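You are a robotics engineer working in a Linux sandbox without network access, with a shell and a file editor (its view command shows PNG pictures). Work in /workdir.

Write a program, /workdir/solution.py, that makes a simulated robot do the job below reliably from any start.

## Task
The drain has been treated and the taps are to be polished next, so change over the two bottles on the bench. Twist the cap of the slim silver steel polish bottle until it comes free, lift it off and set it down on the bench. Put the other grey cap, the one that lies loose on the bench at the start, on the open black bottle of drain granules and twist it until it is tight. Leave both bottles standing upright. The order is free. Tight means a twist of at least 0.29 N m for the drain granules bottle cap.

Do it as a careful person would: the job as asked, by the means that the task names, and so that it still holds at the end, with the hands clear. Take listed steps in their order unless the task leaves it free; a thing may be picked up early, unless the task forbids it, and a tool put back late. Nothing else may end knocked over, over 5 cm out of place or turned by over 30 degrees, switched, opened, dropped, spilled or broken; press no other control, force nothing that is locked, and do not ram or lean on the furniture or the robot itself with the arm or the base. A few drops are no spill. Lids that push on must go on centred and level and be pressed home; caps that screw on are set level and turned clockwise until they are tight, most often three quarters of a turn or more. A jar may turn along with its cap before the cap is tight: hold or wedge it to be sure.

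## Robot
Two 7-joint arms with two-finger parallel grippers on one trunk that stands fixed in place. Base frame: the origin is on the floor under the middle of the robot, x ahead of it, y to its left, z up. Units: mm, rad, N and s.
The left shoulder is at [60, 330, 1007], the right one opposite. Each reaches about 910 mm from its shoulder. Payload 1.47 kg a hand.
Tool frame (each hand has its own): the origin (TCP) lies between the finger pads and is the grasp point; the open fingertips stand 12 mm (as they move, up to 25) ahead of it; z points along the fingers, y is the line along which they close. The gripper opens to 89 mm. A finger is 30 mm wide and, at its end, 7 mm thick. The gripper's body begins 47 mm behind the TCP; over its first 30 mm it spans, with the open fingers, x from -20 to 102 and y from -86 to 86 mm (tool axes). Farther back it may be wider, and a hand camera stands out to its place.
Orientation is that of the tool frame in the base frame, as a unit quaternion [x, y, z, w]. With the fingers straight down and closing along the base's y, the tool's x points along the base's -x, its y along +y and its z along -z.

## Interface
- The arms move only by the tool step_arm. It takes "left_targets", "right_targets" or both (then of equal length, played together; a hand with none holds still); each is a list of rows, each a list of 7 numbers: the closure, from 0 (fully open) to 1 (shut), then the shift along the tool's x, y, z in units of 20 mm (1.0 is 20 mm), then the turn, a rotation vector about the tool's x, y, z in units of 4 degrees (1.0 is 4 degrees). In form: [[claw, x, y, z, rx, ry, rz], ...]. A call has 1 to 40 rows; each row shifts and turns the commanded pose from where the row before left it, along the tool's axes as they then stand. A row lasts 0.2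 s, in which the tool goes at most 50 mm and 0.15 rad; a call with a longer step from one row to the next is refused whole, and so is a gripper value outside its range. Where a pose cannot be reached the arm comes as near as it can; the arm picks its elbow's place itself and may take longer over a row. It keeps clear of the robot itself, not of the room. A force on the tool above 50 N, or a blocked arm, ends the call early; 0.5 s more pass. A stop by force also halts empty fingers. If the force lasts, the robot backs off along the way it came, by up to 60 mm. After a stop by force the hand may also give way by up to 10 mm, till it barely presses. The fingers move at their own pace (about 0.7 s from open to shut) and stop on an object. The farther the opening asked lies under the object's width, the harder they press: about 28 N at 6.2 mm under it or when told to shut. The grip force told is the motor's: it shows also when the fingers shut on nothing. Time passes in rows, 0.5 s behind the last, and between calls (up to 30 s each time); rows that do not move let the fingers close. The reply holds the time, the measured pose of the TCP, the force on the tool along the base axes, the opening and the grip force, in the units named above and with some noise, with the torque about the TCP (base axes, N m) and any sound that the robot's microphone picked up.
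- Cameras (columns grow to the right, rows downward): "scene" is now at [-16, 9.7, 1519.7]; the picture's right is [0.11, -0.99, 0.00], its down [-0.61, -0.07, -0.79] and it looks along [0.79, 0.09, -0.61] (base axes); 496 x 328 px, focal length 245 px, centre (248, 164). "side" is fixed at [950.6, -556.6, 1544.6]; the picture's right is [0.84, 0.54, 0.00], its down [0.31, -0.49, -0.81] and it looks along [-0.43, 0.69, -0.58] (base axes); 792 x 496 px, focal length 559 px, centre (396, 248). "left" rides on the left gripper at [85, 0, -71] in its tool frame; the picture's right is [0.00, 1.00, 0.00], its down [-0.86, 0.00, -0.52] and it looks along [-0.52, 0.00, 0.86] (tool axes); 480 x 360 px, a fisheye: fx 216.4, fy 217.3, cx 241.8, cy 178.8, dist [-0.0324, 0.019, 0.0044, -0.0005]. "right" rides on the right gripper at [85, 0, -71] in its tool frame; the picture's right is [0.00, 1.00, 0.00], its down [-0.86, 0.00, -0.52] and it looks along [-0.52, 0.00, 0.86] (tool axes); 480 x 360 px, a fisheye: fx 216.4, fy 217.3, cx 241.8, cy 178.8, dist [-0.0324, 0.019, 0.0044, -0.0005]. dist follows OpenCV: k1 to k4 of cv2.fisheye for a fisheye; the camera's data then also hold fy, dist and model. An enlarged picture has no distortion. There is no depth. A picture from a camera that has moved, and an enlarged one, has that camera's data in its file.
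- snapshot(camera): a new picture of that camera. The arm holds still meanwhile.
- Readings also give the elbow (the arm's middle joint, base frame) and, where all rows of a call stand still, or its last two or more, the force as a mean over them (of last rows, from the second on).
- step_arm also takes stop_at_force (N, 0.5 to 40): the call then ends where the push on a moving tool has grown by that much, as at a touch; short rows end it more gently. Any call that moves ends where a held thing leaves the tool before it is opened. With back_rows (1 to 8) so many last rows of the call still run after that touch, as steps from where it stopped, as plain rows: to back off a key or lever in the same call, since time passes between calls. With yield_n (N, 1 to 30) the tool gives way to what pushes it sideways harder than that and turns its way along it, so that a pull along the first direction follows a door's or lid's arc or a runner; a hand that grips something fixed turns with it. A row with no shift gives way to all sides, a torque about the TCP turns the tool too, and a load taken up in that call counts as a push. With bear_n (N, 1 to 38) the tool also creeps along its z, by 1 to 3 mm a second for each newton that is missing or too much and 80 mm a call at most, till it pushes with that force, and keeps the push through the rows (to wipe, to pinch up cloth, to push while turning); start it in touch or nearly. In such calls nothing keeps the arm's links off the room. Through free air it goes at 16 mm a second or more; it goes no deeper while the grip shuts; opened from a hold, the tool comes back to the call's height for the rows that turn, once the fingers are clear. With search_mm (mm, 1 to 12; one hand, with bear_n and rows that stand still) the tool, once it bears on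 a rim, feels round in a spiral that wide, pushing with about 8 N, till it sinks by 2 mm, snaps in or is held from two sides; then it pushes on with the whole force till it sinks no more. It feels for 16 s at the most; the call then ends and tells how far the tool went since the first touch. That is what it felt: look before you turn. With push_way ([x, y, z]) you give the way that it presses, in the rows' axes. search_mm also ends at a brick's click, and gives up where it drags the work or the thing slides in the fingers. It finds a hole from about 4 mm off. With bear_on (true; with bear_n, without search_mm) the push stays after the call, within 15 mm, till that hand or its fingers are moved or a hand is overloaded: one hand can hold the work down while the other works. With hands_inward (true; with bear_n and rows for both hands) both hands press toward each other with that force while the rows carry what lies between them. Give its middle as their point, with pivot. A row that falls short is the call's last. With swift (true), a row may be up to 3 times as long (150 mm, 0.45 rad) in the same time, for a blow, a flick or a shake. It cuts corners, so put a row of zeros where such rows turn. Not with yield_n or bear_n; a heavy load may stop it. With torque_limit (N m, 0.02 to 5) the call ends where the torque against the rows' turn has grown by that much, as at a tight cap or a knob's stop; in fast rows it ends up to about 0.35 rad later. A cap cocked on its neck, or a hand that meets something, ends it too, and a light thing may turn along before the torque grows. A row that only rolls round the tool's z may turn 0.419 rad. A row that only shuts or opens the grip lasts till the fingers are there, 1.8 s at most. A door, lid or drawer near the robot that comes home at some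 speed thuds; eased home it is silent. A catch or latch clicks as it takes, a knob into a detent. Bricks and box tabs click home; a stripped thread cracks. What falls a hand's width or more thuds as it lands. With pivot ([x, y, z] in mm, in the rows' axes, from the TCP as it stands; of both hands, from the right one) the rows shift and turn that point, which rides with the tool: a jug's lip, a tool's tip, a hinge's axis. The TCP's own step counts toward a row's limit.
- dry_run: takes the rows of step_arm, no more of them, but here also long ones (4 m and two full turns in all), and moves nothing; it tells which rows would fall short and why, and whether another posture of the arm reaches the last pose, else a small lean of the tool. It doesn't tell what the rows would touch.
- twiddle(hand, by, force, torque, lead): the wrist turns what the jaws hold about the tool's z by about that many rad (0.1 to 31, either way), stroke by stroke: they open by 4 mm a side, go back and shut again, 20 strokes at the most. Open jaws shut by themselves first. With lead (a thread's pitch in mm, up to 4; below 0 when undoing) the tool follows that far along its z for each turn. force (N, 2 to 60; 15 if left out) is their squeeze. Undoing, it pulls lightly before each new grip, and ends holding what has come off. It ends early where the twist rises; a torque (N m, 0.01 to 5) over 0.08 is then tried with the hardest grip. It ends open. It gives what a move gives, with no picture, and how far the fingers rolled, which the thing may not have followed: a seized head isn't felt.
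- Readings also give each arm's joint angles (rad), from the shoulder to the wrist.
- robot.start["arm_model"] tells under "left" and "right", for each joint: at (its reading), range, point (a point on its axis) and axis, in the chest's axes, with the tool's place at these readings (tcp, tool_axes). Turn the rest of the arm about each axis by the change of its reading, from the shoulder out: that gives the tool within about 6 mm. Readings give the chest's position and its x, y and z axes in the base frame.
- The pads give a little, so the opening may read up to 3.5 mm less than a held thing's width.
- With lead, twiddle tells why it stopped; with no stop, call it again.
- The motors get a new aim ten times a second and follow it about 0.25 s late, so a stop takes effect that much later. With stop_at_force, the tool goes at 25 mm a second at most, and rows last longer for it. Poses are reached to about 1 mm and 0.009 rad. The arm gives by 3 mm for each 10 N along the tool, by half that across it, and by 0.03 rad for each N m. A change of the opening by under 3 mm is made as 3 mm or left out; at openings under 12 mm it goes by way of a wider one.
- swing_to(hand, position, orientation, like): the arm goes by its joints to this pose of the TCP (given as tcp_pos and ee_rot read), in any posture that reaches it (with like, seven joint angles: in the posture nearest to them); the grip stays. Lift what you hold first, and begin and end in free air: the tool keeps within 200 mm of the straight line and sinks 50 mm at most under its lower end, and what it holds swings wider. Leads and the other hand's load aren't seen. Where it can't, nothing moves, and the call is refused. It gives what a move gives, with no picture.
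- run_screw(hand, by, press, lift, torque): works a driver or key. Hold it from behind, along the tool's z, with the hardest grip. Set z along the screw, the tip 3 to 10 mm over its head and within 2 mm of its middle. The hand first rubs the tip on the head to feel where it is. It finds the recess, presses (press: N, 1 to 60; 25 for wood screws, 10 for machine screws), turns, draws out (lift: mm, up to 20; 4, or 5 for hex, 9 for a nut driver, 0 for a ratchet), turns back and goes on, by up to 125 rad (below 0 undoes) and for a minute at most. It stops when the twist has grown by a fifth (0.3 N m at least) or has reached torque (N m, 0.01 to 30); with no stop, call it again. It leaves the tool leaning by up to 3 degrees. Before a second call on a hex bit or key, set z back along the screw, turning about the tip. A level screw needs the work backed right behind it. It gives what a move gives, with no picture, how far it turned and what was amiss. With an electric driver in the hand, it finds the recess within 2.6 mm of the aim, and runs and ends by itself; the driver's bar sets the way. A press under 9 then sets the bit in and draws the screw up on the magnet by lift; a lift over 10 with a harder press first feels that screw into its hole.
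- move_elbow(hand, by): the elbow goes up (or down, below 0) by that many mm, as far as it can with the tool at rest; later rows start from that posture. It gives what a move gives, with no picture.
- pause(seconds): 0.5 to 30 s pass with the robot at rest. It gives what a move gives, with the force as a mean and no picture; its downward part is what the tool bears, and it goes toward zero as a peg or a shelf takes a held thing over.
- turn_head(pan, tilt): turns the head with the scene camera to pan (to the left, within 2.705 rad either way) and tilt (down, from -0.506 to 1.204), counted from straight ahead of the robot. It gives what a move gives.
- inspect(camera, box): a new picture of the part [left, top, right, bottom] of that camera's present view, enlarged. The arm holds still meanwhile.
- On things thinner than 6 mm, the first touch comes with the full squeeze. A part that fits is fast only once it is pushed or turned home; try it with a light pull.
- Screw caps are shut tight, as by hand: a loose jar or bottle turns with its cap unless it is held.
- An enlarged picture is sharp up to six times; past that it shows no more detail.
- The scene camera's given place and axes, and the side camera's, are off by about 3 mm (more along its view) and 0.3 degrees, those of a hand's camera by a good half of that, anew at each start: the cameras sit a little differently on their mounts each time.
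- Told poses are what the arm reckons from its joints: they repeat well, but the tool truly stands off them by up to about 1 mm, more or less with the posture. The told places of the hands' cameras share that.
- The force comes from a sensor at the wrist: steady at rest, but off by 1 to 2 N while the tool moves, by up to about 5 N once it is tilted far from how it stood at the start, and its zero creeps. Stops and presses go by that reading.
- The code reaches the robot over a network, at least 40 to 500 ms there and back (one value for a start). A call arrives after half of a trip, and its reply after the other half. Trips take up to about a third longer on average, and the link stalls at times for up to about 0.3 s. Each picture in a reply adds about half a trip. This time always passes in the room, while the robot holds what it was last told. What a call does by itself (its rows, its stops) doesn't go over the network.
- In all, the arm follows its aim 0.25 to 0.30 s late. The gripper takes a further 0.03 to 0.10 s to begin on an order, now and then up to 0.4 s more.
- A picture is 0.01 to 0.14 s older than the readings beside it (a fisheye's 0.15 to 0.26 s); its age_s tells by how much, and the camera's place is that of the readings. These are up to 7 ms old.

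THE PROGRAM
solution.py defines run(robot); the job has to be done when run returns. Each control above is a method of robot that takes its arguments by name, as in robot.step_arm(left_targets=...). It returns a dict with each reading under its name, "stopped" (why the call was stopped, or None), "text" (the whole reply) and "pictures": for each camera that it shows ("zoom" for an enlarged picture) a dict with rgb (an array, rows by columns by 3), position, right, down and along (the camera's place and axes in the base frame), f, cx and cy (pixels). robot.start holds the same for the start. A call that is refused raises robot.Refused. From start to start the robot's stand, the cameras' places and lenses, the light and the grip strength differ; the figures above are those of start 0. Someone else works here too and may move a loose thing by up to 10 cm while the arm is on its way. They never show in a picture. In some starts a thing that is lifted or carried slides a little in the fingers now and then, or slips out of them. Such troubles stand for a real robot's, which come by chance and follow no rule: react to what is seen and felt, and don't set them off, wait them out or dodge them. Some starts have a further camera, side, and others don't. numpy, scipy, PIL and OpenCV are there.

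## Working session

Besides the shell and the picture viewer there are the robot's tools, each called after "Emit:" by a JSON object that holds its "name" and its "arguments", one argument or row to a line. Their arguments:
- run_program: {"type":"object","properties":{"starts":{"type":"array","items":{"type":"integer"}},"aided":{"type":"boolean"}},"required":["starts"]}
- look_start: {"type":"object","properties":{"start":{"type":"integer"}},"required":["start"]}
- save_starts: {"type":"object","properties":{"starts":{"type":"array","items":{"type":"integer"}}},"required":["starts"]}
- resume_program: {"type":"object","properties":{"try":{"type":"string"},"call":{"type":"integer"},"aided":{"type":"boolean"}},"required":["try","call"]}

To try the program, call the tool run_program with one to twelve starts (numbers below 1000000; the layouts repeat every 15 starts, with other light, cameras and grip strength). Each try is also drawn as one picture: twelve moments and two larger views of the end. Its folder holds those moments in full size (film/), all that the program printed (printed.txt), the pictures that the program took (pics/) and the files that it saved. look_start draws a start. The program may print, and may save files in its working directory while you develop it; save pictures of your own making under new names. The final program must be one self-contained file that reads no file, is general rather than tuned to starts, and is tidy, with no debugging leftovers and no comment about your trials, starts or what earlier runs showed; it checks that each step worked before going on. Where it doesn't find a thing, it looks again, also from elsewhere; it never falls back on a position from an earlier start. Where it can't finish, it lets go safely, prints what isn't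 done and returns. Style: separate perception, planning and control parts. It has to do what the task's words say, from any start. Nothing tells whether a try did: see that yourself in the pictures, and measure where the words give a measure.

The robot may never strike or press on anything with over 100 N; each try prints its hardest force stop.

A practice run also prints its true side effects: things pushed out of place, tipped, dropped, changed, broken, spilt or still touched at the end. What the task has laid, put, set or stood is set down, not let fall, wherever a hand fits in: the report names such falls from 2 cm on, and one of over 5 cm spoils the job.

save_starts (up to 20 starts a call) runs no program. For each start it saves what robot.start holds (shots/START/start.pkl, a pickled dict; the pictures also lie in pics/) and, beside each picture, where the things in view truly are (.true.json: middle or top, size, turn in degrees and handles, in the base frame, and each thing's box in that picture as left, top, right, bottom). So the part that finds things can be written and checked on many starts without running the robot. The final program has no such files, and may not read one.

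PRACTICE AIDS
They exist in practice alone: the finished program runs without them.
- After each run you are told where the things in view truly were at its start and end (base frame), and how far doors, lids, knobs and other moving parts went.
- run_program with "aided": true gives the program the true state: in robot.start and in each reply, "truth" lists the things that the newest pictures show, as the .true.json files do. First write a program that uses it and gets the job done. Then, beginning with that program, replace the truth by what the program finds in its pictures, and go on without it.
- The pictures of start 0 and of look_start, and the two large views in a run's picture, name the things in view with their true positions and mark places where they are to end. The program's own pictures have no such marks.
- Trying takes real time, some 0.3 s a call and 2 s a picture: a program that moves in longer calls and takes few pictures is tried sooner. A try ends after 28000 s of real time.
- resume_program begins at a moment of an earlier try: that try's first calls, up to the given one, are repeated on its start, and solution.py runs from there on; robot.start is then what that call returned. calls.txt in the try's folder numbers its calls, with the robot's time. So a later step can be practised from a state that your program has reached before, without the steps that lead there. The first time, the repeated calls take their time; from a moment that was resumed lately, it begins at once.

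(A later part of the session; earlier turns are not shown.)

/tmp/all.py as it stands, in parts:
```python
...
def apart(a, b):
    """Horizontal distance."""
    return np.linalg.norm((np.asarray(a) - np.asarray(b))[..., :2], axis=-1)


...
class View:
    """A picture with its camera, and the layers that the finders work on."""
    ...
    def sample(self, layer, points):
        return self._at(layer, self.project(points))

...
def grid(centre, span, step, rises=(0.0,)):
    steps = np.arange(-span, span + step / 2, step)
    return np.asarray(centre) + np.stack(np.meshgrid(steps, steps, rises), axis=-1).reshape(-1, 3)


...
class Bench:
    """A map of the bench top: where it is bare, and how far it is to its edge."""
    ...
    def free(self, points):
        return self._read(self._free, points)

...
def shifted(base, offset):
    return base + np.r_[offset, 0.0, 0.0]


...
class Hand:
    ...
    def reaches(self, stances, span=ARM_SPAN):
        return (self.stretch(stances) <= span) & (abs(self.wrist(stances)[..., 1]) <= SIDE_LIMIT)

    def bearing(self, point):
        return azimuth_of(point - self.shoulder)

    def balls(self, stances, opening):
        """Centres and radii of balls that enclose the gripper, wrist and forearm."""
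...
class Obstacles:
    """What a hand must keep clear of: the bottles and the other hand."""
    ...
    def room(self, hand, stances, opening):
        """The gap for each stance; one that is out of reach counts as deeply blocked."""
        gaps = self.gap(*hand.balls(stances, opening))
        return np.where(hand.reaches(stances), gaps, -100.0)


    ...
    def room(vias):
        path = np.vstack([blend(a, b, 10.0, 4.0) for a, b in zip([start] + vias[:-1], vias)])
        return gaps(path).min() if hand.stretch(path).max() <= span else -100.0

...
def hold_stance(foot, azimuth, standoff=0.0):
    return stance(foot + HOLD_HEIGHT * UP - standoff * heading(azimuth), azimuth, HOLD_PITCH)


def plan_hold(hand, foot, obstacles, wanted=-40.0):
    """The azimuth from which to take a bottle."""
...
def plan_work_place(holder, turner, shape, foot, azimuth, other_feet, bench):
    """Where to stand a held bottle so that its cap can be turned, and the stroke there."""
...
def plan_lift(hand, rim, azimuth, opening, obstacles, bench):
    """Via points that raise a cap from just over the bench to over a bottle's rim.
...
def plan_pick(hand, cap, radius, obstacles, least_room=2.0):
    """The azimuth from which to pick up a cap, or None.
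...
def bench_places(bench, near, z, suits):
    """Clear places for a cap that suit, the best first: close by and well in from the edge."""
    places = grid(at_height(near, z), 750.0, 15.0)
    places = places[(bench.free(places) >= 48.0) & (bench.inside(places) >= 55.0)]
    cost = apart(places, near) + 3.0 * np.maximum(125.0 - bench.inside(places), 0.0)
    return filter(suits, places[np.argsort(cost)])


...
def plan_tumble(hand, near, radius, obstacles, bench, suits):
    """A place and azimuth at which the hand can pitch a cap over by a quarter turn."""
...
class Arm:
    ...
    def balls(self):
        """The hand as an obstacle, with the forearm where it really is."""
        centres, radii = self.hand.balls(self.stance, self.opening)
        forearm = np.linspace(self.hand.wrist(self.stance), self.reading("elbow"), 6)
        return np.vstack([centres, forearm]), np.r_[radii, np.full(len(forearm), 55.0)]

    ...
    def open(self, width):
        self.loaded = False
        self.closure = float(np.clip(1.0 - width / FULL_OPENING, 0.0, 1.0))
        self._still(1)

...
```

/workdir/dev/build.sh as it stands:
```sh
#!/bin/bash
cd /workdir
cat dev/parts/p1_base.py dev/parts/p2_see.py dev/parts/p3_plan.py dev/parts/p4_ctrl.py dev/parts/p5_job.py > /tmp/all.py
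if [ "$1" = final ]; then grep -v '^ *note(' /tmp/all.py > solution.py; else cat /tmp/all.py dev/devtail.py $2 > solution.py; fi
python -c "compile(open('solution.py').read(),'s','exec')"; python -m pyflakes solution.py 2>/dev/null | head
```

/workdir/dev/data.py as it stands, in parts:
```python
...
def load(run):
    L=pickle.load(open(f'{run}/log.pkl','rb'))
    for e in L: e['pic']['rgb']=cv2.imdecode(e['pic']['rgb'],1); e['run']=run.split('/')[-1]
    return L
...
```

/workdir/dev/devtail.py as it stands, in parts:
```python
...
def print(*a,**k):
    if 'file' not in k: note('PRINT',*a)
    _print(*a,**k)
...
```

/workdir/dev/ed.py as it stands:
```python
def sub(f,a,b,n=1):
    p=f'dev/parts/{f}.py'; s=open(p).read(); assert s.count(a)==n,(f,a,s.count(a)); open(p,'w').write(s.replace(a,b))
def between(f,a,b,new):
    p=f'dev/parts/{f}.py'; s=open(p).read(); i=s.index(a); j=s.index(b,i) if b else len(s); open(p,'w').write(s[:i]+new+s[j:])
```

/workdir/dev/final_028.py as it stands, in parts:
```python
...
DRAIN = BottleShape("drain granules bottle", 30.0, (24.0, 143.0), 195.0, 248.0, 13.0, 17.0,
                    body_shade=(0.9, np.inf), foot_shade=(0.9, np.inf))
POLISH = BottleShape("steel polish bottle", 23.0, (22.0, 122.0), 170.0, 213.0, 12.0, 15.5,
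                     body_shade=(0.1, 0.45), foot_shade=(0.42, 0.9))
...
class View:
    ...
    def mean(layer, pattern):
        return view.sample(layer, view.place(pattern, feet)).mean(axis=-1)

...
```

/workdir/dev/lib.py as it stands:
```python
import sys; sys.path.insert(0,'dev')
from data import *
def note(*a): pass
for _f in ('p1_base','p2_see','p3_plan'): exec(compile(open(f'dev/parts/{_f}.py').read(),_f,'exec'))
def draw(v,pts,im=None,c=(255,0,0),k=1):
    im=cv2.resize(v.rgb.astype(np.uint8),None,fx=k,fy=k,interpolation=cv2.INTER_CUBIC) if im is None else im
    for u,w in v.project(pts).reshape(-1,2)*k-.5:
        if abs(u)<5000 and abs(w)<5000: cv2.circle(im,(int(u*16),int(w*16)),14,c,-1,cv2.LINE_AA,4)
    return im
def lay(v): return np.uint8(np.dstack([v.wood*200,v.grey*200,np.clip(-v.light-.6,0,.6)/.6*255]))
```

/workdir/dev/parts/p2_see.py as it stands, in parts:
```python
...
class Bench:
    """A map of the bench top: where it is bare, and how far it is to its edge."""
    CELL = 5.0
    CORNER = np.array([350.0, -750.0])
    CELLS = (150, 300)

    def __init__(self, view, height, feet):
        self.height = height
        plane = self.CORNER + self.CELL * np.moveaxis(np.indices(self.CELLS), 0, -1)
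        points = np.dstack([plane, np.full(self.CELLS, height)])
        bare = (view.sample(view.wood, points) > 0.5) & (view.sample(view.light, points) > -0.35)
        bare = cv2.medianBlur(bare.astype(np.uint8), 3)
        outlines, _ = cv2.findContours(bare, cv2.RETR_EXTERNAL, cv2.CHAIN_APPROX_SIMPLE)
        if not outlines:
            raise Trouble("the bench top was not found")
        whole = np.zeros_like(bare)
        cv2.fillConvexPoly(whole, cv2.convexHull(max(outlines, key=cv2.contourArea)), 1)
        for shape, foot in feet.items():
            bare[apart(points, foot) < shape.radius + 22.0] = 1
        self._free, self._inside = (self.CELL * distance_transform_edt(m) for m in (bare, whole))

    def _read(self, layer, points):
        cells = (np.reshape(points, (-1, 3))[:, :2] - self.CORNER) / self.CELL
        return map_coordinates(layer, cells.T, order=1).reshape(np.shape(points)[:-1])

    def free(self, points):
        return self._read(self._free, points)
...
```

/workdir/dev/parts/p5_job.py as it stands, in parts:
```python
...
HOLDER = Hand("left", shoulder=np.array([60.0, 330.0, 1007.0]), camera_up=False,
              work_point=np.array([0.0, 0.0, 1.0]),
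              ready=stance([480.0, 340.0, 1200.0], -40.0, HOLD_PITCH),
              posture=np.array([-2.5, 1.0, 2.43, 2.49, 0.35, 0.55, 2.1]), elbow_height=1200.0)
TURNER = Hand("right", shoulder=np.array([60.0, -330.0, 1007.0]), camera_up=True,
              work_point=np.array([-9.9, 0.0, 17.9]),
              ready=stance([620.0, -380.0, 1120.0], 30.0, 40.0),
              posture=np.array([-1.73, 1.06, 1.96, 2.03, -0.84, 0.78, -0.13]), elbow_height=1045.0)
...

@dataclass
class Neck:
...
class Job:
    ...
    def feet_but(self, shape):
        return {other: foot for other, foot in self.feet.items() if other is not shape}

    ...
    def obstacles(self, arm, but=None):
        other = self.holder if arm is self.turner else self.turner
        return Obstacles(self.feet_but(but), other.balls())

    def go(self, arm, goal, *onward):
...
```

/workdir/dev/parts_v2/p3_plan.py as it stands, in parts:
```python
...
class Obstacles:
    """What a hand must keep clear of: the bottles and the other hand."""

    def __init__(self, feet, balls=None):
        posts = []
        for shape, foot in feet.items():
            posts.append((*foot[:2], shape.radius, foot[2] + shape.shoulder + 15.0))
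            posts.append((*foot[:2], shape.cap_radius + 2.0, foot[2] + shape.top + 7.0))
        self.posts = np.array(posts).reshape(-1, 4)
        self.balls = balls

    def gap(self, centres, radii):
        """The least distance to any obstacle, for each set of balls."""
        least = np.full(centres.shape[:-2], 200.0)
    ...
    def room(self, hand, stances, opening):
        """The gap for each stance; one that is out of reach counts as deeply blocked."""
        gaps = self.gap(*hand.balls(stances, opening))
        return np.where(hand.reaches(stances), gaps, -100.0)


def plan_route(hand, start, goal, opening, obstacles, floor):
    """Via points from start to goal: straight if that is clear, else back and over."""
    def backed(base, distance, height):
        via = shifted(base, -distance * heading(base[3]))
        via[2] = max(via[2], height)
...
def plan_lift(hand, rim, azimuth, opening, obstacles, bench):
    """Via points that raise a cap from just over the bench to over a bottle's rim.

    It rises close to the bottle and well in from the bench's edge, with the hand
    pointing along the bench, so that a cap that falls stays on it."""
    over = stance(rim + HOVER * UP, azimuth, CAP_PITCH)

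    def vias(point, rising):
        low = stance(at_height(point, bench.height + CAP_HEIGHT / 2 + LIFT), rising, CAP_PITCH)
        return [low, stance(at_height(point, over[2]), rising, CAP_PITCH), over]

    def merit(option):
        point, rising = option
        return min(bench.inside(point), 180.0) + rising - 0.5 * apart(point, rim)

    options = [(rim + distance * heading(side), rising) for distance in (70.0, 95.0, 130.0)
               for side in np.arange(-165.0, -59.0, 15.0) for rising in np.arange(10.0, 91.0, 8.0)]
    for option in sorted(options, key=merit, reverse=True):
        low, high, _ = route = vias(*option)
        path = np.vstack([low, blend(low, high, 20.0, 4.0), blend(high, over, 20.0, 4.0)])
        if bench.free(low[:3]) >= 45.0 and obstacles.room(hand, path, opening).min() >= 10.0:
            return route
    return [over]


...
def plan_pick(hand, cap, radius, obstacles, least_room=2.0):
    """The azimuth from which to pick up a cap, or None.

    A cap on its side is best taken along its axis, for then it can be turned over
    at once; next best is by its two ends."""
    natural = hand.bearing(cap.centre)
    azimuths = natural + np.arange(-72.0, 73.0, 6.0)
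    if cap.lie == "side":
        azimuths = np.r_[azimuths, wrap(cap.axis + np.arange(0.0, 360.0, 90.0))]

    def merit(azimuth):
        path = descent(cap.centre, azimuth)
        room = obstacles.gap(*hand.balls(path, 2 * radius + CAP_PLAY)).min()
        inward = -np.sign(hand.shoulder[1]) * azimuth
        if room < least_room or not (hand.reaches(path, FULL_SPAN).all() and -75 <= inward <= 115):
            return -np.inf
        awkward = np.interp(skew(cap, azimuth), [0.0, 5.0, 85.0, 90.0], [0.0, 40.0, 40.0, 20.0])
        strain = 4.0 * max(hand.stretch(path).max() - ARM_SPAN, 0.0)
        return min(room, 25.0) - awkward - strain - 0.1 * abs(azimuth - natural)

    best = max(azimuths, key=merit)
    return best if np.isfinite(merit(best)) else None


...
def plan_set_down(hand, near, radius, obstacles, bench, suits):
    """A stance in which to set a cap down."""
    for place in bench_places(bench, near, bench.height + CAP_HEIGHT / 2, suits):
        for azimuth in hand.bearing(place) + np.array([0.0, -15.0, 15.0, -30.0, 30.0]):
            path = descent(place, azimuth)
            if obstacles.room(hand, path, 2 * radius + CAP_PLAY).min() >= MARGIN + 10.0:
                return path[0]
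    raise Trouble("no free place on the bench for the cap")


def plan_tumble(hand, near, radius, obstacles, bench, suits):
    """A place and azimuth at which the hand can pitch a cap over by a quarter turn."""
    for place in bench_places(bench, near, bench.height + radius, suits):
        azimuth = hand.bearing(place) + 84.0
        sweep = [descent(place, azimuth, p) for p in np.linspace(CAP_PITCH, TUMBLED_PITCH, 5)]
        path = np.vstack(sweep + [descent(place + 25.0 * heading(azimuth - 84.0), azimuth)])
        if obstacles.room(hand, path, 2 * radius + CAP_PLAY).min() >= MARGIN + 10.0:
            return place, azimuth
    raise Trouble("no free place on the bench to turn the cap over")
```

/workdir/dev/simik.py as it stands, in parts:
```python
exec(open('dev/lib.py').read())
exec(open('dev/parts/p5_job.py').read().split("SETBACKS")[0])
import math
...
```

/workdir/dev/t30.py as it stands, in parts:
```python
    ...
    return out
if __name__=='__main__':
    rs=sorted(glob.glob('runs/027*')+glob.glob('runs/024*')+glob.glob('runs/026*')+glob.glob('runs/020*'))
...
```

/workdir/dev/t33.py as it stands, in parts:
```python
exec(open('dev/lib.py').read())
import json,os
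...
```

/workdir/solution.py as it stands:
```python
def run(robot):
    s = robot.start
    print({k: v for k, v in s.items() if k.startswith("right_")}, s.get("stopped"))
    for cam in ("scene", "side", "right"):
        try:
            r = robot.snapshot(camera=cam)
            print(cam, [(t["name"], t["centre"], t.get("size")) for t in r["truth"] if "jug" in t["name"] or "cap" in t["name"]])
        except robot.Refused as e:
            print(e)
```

Emit:
{"name": "resume_program", "arguments": {
  "try": "028_start106",
  "call": 41,
  "aided": true
}}

```text
start 106: the program ran to its end; ended at 79 s after 3 calls; force stops 0; side effects: drain granules/cap tipped; drain granules is still touched; picture: runs/029_start106/film.png
truly, at the start (base frame, mm): steel polish bottle middle [690.0, 200.0, 966.0], turned -90.0 degrees; drain granules bottle middle [690.0, -20.0, 984.0], turned -90.0 degrees; steel polish bottle cap middle [690.0, 200.0, 1067.0], turned -90.0 degrees
truly, at the end (base frame, mm): steel polish bottle middle [690.0, 200.0, 966.0], turned -90.0 degrees; drain granules bottle middle [690.0, -20.0, 984.0], turned -90.0 degrees; drain granules bottle cap middle [769.0, -120.0, 869.0], turned -73.0 degrees; heated roller middle [862.0, -101.0, 890.0], turned -90.0 degrees; bench jug middle [875.0, -200.0, 932.0], turned 0.0 degrees; heated roller middle [850.0, -49.0, 890.0], turned -90.0 degrees; heated roller middle [862.0, 3.0, 890.0], turned -90.0 degrees; heated roller middle [850.0, 55.0, 890.0], turned -90.0 degrees; bench third top drawer middle [756.0, -70.0, 722.0], slid to 0.0 (shut 0.0, open 400.0); teaspoon middle [930.0, 0.0, 867.0], turned -86.0 degrees; steel polish bottle cap middle [690.0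, 200.0, 1067.0], turned -90.0 degrees; make-up brush middle [813.0, 190.0, 870.0], turned -86.0 degrees; roller heater switch middle [1012.0, -85.0, 900.0], slid to 0.0 (shut 0.0, open 18.0); straightener arm middle [963.0, -303.0, 878.0], turned to 9.0 degrees (shut 0.0, open 9.0); make-up brush middle [862.0, 190.0, 870.0], turned -95.0 degrees; silicone heat mat middle [975.0, -320.0, 861.0], turned -90.0 degrees
truly, parts that move: straightener arm turns from 0 (shut) to 9 (open) degrees: 9 at the start, 9 to 9 on the way, 9 at the end; bench third top drawer slides from 0 (shut) to 400 (open) mm: 0 at the start, 0 to 0 on the way, 0 at the end; roller heater switch slides from 0 (shut) to 18 (open) mm: 0 at the start, 0 to 0 on the way, 0 at the end; brush washer switch slides from 0 (shut) to 18 (open) mm: 0 at the start, 0 to 0 on the way, 0 at the end
{'right_tcp_pos': [750.0, -141.9, 914.2], 'right_ee_rot': [0.71, 0.531, 0.37, -0.278], 'right_wrist_force': [0.2, 0.4, 0.1], 'right_wrist_torque': [-0.07, 0.02, 0.0], 'right_opening': 0.0, 'right_gripper_force': 23.0, 'right_joint angles': [-0.731, 1.723, 1.765, 1.384, -1.108, 0.993, -0.813], 'right_elbow': [310.9, -486.2, 971.9]} stopped in row 13 (right hand): the held thing left the tool; the commanded pose is now the measured one
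scene [('drain granules bottle cap', [769.0, -120.0, 869.0], [34.0, 34.0, 18.0]), ('bench jug', [875.0, -200.0, 932.0], [173.0, 120.0, 145.0]), ('steel polish bottle cap', [690.0, 200.0, 1067.0], [31.0, 31.0, 18.0])]
side [('drain granules bottle cap', [769.0, -120.0, 869.0], [34.0, 34.0, 18.0]), ('bench jug', [875.0, -200.0, 932.0], [173.0, 120.0, 145.0]), ('steel polish bottle cap', [690.0, 200.0, 1067.0], [31.0, 31.0, 18.0])]
right [('drain granules bottle cap', [769.0, -120.0, 869.0], [34.0, 34.0, 18.0]), ('bench jug', [875.0, -200.0, 932.0], [173.0, 120.0, 145.0]), ('steel polish bottle cap', [690.0, 200.0, 1067.0], [31.0, 31.0, 18.0])]
```

Emit:
{"name": "resume_program", "arguments": {
  "try": "028_start106",
  "call": 43,
  "aided": true
}}

```text
start 106: the program ran to its end; ended at 87 s after 3 calls; force stops 0; side effects: drain granules is still touched; picture: runs/030_start106/film.png
truly, at the start (base frame, mm): steel polish bottle middle [690.0, 200.0, 966.0], turned -90.0 degrees; drain granules bottle middle [690.0, -20.0, 984.0], turned -90.0 degrees; steel polish bottle cap middle [690.0, 200.0, 1067.0], turned -90.0 degrees
truly, at the end (base frame, mm): steel polish bottle middle [690.0, 200.0, 966.0], turned -90.0 degrees; drain granules bottle middle [690.0, -20.0, 984.0], turned -90.0 degrees; drain granules bottle cap middle [693.0, -17.0, 1110.0], turned -45.0 degrees; heated roller middle [850.0, -49.0, 890.0], turned -90.0 degrees; heated roller middle [862.0, 3.0, 890.0], turned -90.0 degrees; heated roller middle [850.0, 55.0, 890.0], turned -90.0 degrees; heated roller middle [862.0, -101.0, 890.0], turned -90.0 degrees; steel polish bottle cap middle [690.0, 200.0, 1067.0], turned -90.0 degrees; make-up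 brush middle [813.0, 190.0, 870.0], turned -86.0 degrees; bench third top drawer middle [756.0, -70.0, 722.0], slid to 0.0 (shut 0.0, open 400.0); bench jug middle [881.0, -203.0, 932.0], turned 5.0 degrees; teaspoon middle [930.0, 0.0, 867.0], turned -86.0 degrees; make-up brush middle [862.0, 190.0, 870.0], turned -95.0 degrees; wax block middle [920.0, 160.0, 867.0], turned -50.0 degrees; roller heater switch middle [1012.0, -85.0, 900.0], slid to 0.0 (shut 0.0, open 18.0); wax block middle [920.0, 210.0, 867.0], turned -70.0 degrees
truly, parts that move: bench third top drawer slides from 0 (shut) to 400 (open) mm: 0 at the start, 0 to 0 on the way, 0 at the end; roller heater switch slides from 0 (shut) to 18 (open) mm: 0 at the start, 0 to 0 on the way, 0 at the end
{'right_tcp_pos': [682.4, -27.2, 1173.1], 'right_ee_rot': [0.791, 0.402, 0.411, -0.211], 'right_wrist_force': [-0.1, 0.0, -0.1], 'right_wrist_torque': [0.0, 0.01, 0.0], 'right_opening': 49.9, 'right_gripper_force': 0.1, 'right_joint angles': [-0.661, 1.187, 1.854, 1.525, -1.213, 0.89, 0.04], 'right_elbow': [300.9, -454.2, 1129.9]} None
scene [('drain granules bottle cap', [693.0, -17.0, 1110.0], [34.0, 34.0, 18.0]), ('steel polish bottle cap', [690.0, 200.0, 1067.0], [31.0, 31.0, 18.0]), ('bench jug', [881.0, -203.0, 932.0], [173.0, 120.0, 145.0])]
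side [('drain granules bottle cap', [693.0, -17.0, 1110.0], [34.0, 34.0, 18.0]), ('steel polish bottle cap', [690.0, 200.0, 1067.0], [31.0, 31.0, 18.0]), ('bench jug', [881.0, -203.0, 932.0], [173.0, 120.0, 145.0])]
right [('drain granules bottle cap', [693.0, -17.0, 1110.0], [34.0, 34.0, 18.0]), ('steel polish bottle cap', [690.0, 200.0, 1067.0], [31.0, 31.0, 18.0]), ('bench jug', [881.0, -203.0, 932.0], [173.0, 120.0, 145.0])]
```

```bash
cd /workdir; cat > dev/t34.py <<'E'
exec(open('dev/lib.py').read())
import json,os
def pic(f):
    p=json.load(open(f[:-4]+'.json')); p['rgb']=cv2.imread(f)[:,:,::-1].copy(); return View(p)
XS={101:740,102:740,103:740,104:740,105:790,106:690,107:740,108:790,109:690,110:740}
if __name__=='__main__':
  ims=[]
  for s,X in XS.items():
    f=sorted(glob.glob(f'runs/028_start{s}/pics/*_scene.png'))[1]; v=pic(f)
    feet={DRAIN:np.array([X,-20,860.]),POLISH:np.array([X,200,860.])}
    b=Bench(v,860.,feet)
    pts=np.dstack([b.CORNER+5*np.moveaxis(np.indices(b.CELLS),0,-1),np.full(b.CELLS,860.)])
    im=np.uint8(np.dstack([v.sample(v.rgb[...,k],pts) for k in range(3)]))
    m=im.copy(); m[b._free==0]=(m[b._free==0]*.4+[150,0,0]).astype(np.uint8)
    if hasattr(b,'_clear'): m[b._clear==0]=[0,0,255]
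    m=m[::-1,::-1].copy(); cv2.putText(m,str(s),(5,140),0,.5,(255,255,0),1); ims.append(m)
  __import__('data').grid(ims,3,300)
E
python dev/t34.py
```

```text
(no output)
```

View /workdir/pics/m.png

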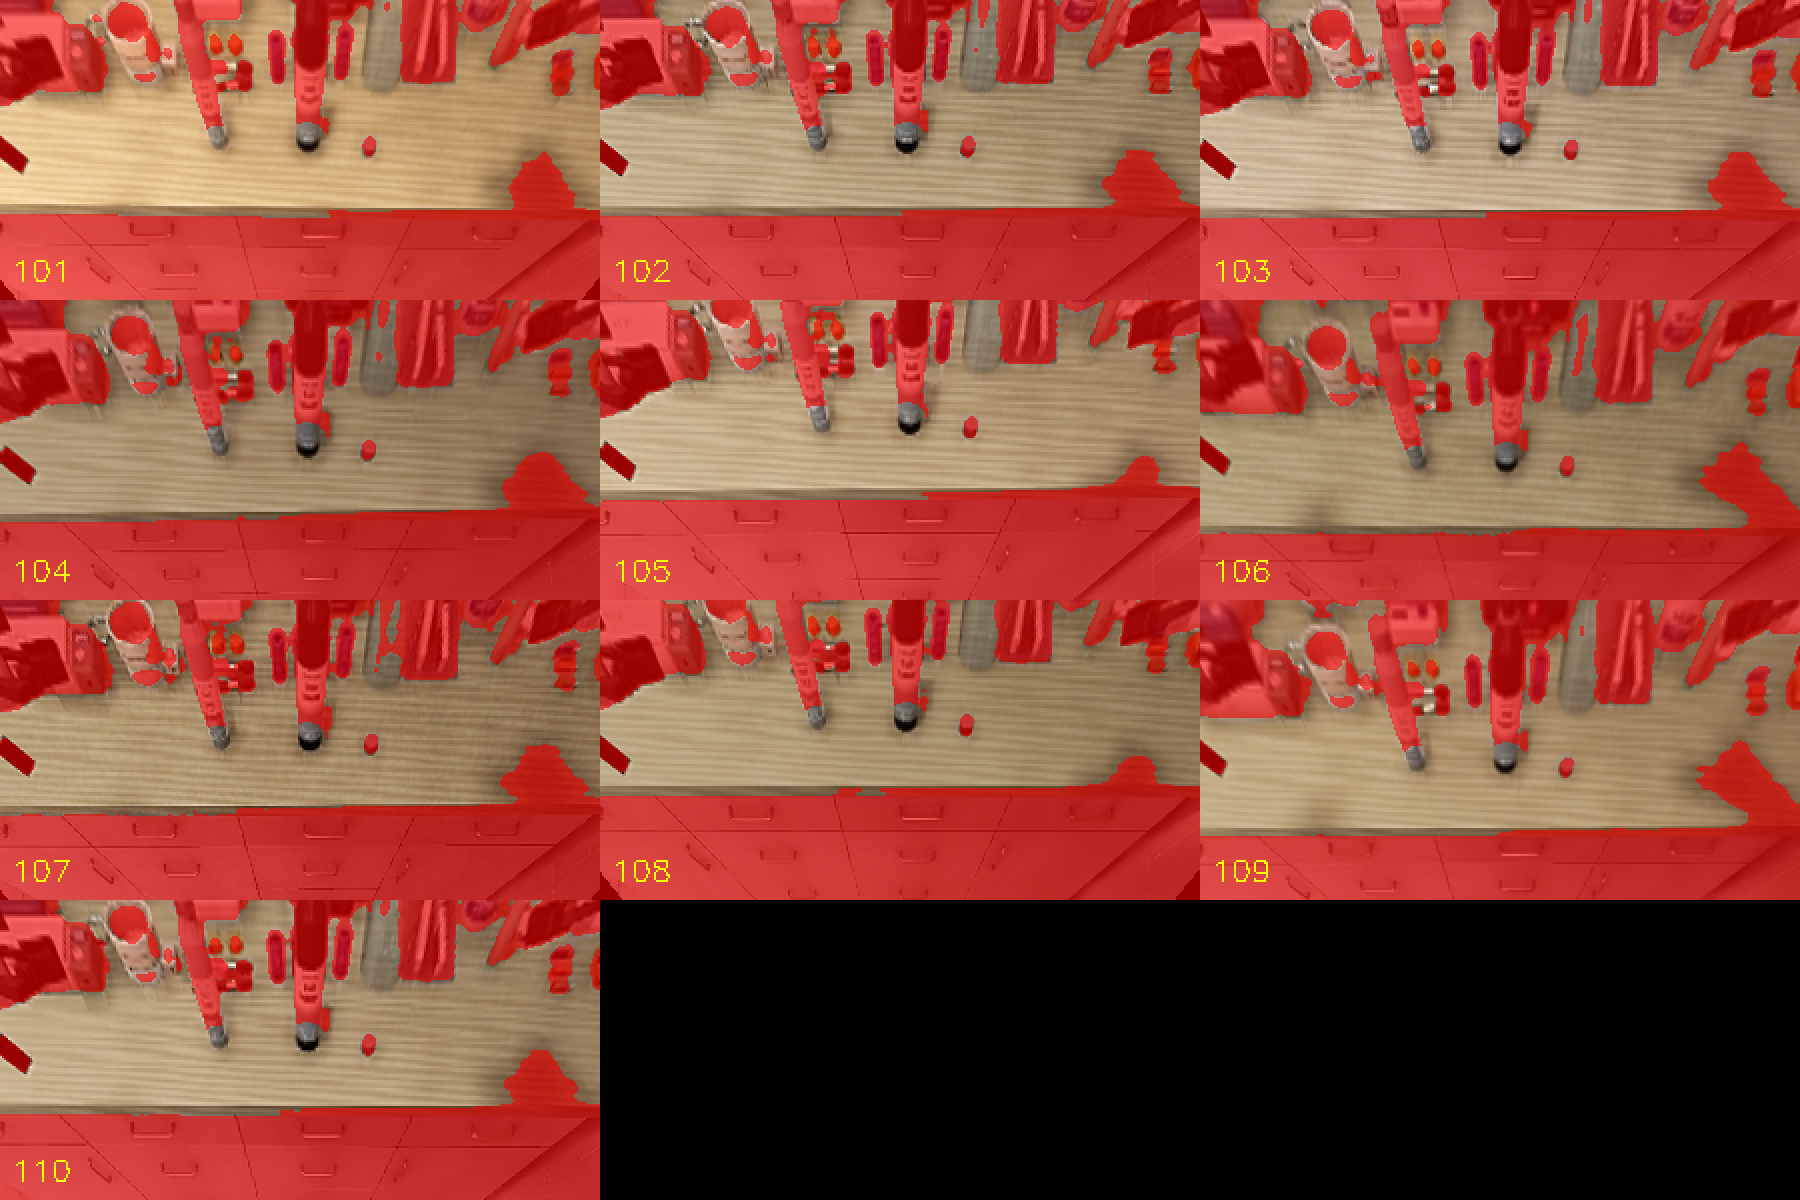

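```bash
cd /workdir; cp dev/final_028.py solution.py; cp -r dev/parts dev/parts_v3; cat > /tmp/t.py <<'E'
exec(open('dev/t34.py').read().replace("__name__=='__main__'","0"))
for s,X in XS.items():
  for k in (1,-1):
    f=sorted(glob.glob(f'runs/028_start{s}/pics/*_scene.png'))[k]; v=pic(f)
    feet={DRAIN:np.array([X,-20,860.]),POLISH:np.array([X,200,860.])}
    b=Bench(v,860.,feet); sh=(b._free>0)[:,60:240].mean(1)
    print(s,k,(100*sh[[int((X+d-350)/5) for d in range(-120,200,20)]]).round().astype(int), [350+5*(np.argmax(sh)+np.argmax(sh[np.argmax(sh):]<t))-X for t in (.75,.7,.65)])
E
python /tmp/t.py
```

```text
101 1 [100 100 100 100 100  97  97 100  97  86  88  87  86  75  55  52] [np.int64(150), np.int64(155), np.int64(155)]
101 -1 [100 100 100  97  97 100 100 100  97  86  88  87  86  76  56  52] [np.int64(150), np.int64(155), np.int64(155)]
102 1 [100 100 100 100 100  96  96 100  96  84  84  87  84  74  45  50] [np.int64(140), np.int64(145), np.int64(150)]
102 -1 [100 100 100  97  97 100 100 100  96  86  85  86  84  76  46  51] [np.int64(145), np.int64(145), np.int64(150)]
103 1 [100 100 100 100  98  97  97  99  96  87  87  87  80  73  43  49] [np.int64(140), np.int64(145), np.int64(145)]
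103 -1 [100 100  98  97  97 100  99  99  96  88  87  87  79  72  44  48] [np.int64(140), np.int64(145), np.int64(145)]
104 1 [100 100 100 100  98  96  97  99  96  85  86  83  75  62  47  43] [np.int64(125), np.int64(125), np.int64(140)]
104 -1 [100 100  97  97  98 100 100  99  96  86  86  84  76  62  46  42] [np.int64(125), np.int64(130), np.int64(140)]
105 1 [100 100 100 100 100  97  96  99  97  87  87  86  79  69  43  49] [np.int64(135), np.int64(140), np.int64(150)]
105 -1 [100 100  98  96  97 100 100  99  97  87  87  86  79  68  43  49] [np.int64(135), np.int64(140), np.int64(150)]
106 1 [100 100 100 100 100  97  96 100  96  84  84  85  84  76  51  51] [np.int64(145), np.int64(155), np.int64(155)]
106 -1 [100 100 100 100  97  96 100 100  96  85  87  86  84  75  51  52] [np.int64(145), np.int64(155), np.int64(155)]
107 1 [100 100 100 100 100  97  96  97  97  85  84  86  85  74  52  38] [np.int64(140), np.int64(150), np.int64(155)]
107 -1 [100 100 100 100  96  97 100  99  96  86  86  87  84  74  51  44] [np.int64(140), np.int64(150), np.int64(155)]
108 1 [100 100 100 100 100  97  96  98  97  86  87  87  86  77  49  48] [np.int64(145), np.int64(150), np.int64(155)]
108 -1 [100 100 100  97  97 100 100 100  97  86  87  87  86  78  47  49] [np.int64(145), np.int64(150), np.int64(155)]
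109 1 [100 100 100 100 100  97  96 100  96  84  86  85  81  74  51  47] [np.int64(140), np.int64(150), np.int64(150)]
109 -1 [100 100 100 100  97  97 100 100  96  85  86  86  81  74  47  48] [np.int64(140), np.int64(150), np.int64(150)]
110 1 [100 100 100 100 100  97  96  98  96  86  85  86  86  76  51  47] [np.int64(150), np.int64(155), np.int64(160)]
110 -1 [100 100 100 100  97  97 100 100  96  85  84  87  86  76  51  47] [np.int64(145), np.int64(155), np.int64(155)]
```

```bash
cd /workdir; cat > /tmp/e.py <<'E'
exec(open('dev/ed.py').read())
sub('p2_see','''    """A map of the bench top: where it is bare, and how far it is to its edge."""''','''    """A map of the bench top: where it is bare, its edge, and where the clutter begins."""''')
sub('p2_see','''            bare[apart(points, foot) < shape.radius + 22.0] = 1
''','''            bare[apart(points, foot) < shape.radius + 22.0] = 1
        # Clear things do not show, so the clutter is taken to fill the whole back of the bench.
        shares = np.append(bare[:, abs(plane[0, :, 1]) < 450.0].mean(axis=1), 0.0)
        barest = np.argmax(shares)
        crowded = barest + np.argmax(shares[barest:] < 0.62 * shares[barest])
        self.back = self.CORNER[0] + self.CELL * crowded - 55.0
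        bare[plane[..., 0] > self.back + 20.0] = 0
''')
sub('p3_plan','''    """What a hand must keep clear of: the bottles and the other hand."""

    def __init__(self, feet, balls=None):
''','''    """What a hand must keep clear of: the bottles, the other hand and the clutter at the back."""

    def __init__(self, feet, balls=None, back=np.inf):
''')
sub('p3_plan','''        self.balls = balls

''','''        self.balls = balls
        self.back = back

''')
sub('p3_plan','''        return np.where(hand.reaches(stances), gaps, -100.0)
''','''        return np.where(hand.reaches(stances), gaps, -100.0)

    def intrusion(self, hand, stances, opening):
        """How far a hand that works low over the bench reaches in among the clutter."""
        centres, radii = hand.balls(stances, opening)
        return max((centres[..., 0] + radii).max() - self.back, 0.0)
''')
sub('p3_plan','''        if bench.free(low[:3]) >= 45.0 and obstacles.room(hand, path, opening).min() >= 10.0:
''','''        if (bench.free(low[:3]) >= 25.0 and not obstacles.intrusion(hand, low, opening + CAP_PLAY)
                and obstacles.room(hand, path, opening).min() >= 10.0):
''')
sub('p3_plan','''    natural = hand.bearing(cap.centre)
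    azimuths = natural''','''    natural, opening = hand.bearing(cap.centre), 2 * radius + CAP_PLAY
    azimuths = natural''')
sub('p3_plan','''        room = obstacles.gap(*hand.balls(path, 2 * radius + CAP_PLAY)).min()
''','''        room = obstacles.gap(*hand.balls(path, opening)).min()
''')
sub('p3_plan','''        return min(room, 25.0) - awkward - strain - 0.1 * abs(azimuth - natural)
''','''        risk = 3.0 * obstacles.intrusion(hand, path, opening)
        return min(room, 25.0) - awkward - strain - risk - 0.1 * abs(azimuth - natural)
''')
sub('p3_plan','''    for place in bench_places(bench, near, bench.height + radius, suits):
        azimuth''','''    opening = 2 * radius + CAP_PLAY
    for place in bench_places(bench, near, bench.height + radius, suits):
        azimuth''')
sub('p3_plan','''        if obstacles.room(hand, path, 2 * radius + CAP_PLAY).min() >= MARGIN + 10.0:
            return place, azimuth
''','''        if (obstacles.room(hand, path, opening).min() >= MARGIN + 10.0
                and obstacles.intrusion(hand, shifted(path, [8.0, 0.0, 0.0]), opening) == 0.0):
            return place, azimuth
''')
sub('p3_plan','''and not obstacles.intrusion(hand, low, opening + CAP_PLAY)
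                and obstacles.room(hand, path, opening).min() >= 10.0):''','''and obstacles.room(hand, path, opening).min() >= 10.0
                and obstacles.intrusion(hand, low, opening + CAP_PLAY) == 0.0):''')
sub('p5_job','''        return Obstacles(self.feet_but(but), other.balls())
''','''        back = self.bench.back if self.bench else np.inf
        return Obstacles(self.feet_but(but), other.balls(), back)
''')
E
python /tmp/e.py; cat > dev/t35.py <<'E'
exec(open('dev/t34.py').read().replace("__name__=='__main__'","0"))
import time
src=open('dev/parts/p5_job.py').read(); exec(src[:src.index('@dataclass')])
np.set_printoptions(precision=0)
for s,X in XS.items():
    f=sorted(glob.glob(f'runs/028_start{s}/pics/*_scene.png'))[1]; v=pic(f)
    feet={DRAIN:np.array([X,-20,860.]),POLISH:np.array([X,200,860.])}
    b=Bench(v,860.,feet)
    az=plan_hold(HOLDER,feet[DRAIN],Obstacles({POLISH:feet[POLISH]},TURNER.balls(TURNER.ready,50)))
    place,(lo,hi)=plan_work_place(HOLDER,TURNER,DRAIN,feet[DRAIN],az,{POLISH:feet[POLISH]},b)
    ob=Obstacles({**feet,DRAIN:place},HOLDER.balls(hold_stance(place,az),60),b.back)
    lift=plan_lift(TURNER,place+248*UP,hi,32.5,ob,b)
    ob2=Obstacles(feet,HOLDER.balls(HOLDER.ready,86),b.back)
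    op=lambda p: all(f[1]-p[1]>=135 for f in feet.values())
    T_=[]
    for c in ([X+78,-165],[X-60,-120],[X+60,100],[X,-400]):
        p,a=plan_tumble(TURNER,np.array([*c,869.]),17,ob2,b,op)
        T_.append((p[:2]-[X,0],round(a),[None if (q:=plan_pick(TURNER,Cap(p+[d,0,0],'side',a%180),17,ob2)) is None else round(q) for d in (0,10)]))
    print(s,X,'back',b.back-X,'place',place[:2]-[X,0],lo,hi,'lift',lift[0]-[X,0,0,0,0],len(lift),'pick',round(plan_pick(TURNER,Cap(np.array([X-20,-170,869.])),17,ob)),plan_pick(TURNER,Cap(np.array([X+78,-165,877.]),'side',110),17,ob2))
    print('     ',*[f'{p} {a} {q}' for p,a,q in T_],sep=' | ')
E
python dev/t35.py
```

```text
101 740 back 100.0 place [  0. -20.] -2.0 54.0 lift [   0. -115.  894.   74.   35.] 3 pick 14 20.0
      | [ -27. -270.] 89 [89, 89] | [ -60. -240.] 92 [92, 92] | [ -60. -245.] 92 [92, 92] | [ -30. -310.] 86 [86, 86]
102 740 back 95.0 place [  0. -20.] -2.0 54.0 lift [   0. -115.  894.   74.   35.] 3 pick 14 0.280463463935158
      | [ -27. -270.] 89 [89, 89] | [ -45. -255.] 91 [91, 91] | [ -30. -260.] 90 [90, 90] | [ -30. -310.] 86 [86, 86]
103 740 back 90.0 place [  0. -20.] -2.0 54.0 lift [   0. -115.  894.   74.   35.] 3 pick 14 0.280463463935158
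      | [ -27. -270.] 89 [89, 89] | [ -60. -240.] 92 [92, 92] | [ -30. -260.] 90 [90, 90] | [ -30. -310.] 86 [86, 86]
104 740 back 85.0 place [  0. -20.] -2.0 54.0 lift [   0. -115.  894.   74.   35.] 3 pick 14 0.280463463935158
      | [ -27. -270.] 89 [89, 89] | [ -60. -240.] 92 [92, 92] | [ -30. -260.] 90 [90, 90] | [ -30. -310.] 86 [86, 86]
105 790 back 95.0 place [  0. -20.] -6.0 50.0 lift [   0. -115.  894.   58.   35.] 3 pick 13 -0.45843305625873576
      | [ -72. -285.] 88 [88, 88] | [ -90. -180.] 97 [97, 97] | [ -90. -170.] 98 [98, 98] | [ -75. -310.] 86 [86, 86]
106 690 back 100.0 place [  0. -20.] -2.0 54.0 lift [   0. -115.  894.   90.   35.] 3 pick 15 20.0
      | [ -12. -270.] 90 [90, 90] | [ -45. -255.] 91 [91, 91] | [ -45. -245.] 92 [92, 92] | [   0. -310.] 86 [86, 86]
107 740 back 105.0 place [  0. -20.] -2.0 54.0 lift [  25. -112.  894.   66.   35.] 3 pick 14 20.0
      | [ -27. -270.] 89 [89, 89] | [ -30. -255.] 91 [91, 91] | [ -30. -260.] 90 [90, 90] | [ -30. -310.] 86 [86, 86]
108 790 back 100.0 place [  0. -20.] -6.0 50.0 lift [   0. -115.  894.   58.   35.] 3 pick 13 20.0
      | [ -72. -285.] 88 [88, 88] | [ -90. -180.] 97 [97, 97] | [ -90. -170.] 98 [98, 98] | [ -75. -310.] 86 [86, 86]
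109 690 back 95.0 place [  0. -20.] -2.0 54.0 lift [   0. -115.  894.   90.   35.] 3 pick 15 1.1186717965122792
      | [ -27. -255.] 91 [91, 91] | [ -45. -255.] 91 [91, 91] | [ -45. -245.] 92 [92, 92] | [ -15. -310.] 86 [86, 86]
110 740 back 105.0 place [  0. -20.] -2.0 54.0 lift [   0. -115.  894.   74.   35.] 3 pick 14 20.0
      | [ -27. -270.] 89 [89, 89] | [ -45. -255.] 91 [91, 91] | [ -30. -260.] 90 [90, 90] | [ -30. -310.] 86 [86, 86]
```

```bash
cd /workdir; cat > /tmp/e.py <<'E'
exec(open('dev/ed.py').read())
f='''        for shape, foot in feet.items():
            bare[apart(points, foot) < shape.radius + 22.0] = 1
'''
sub('p2_see',f,'')
sub('p2_see','''        bare[plane[..., 0] > self.back + 20.0] = 0
''','''        bare[plane[..., 0] > self.back + 20.0] = 0
'''+f)
E
python /tmp/e.py; python dev/t35.py | grep back | cut -c1-110; dev/build.sh; awk 'length>100{print FILENAME": "FNR": "length}' dev/parts/*.py
```

```text
101 740 back 100.0 place [  0. -20.] -2.0 54.0 lift [   0. -115.  894.   74.   35.] 3 pick 14 20.0
102 740 back 95.0 place [  0. -20.] -2.0 54.0 lift [   0. -115.  894.   74.   35.] 3 pick 14 0.280463463935158
103 740 back 90.0 place [  0. -20.] -2.0 54.0 lift [   0. -115.  894.   74.   35.] 3 pick 14 0.280463463935158
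104 740 back 85.0 place [  0. -20.] -2.0 54.0 lift [   0. -115.  894.   74.   35.] 3 pick 14 0.280463463935158
105 790 back 95.0 place [  0. -20.] -6.0 50.0 lift [   0. -115.  894.   58.   35.] 3 pick 13 -0.45843305625873
106 690 back 100.0 place [  0. -20.] -2.0 54.0 lift [   0. -115.  894.   90.   35.] 3 pick 15 20.0
107 740 back 105.0 place [  0. -20.] -2.0 54.0 lift [  25. -112.  894.   66.   35.] 3 pick 14 20.0
108 790 back 100.0 place [  0. -20.] -6.0 50.0 lift [   0. -115.  894.   58.   35.] 3 pick 13 20.0
109 690 back 95.0 place [  0. -20.] -2.0 54.0 lift [   0. -115.  894.   90.   35.] 3 pick 15 1.118671796512279
110 740 back 105.0 place [  0. -20.] -2.0 54.0 lift [   0. -115.  894.   74.   35.] 3 pick 14 20.0
```

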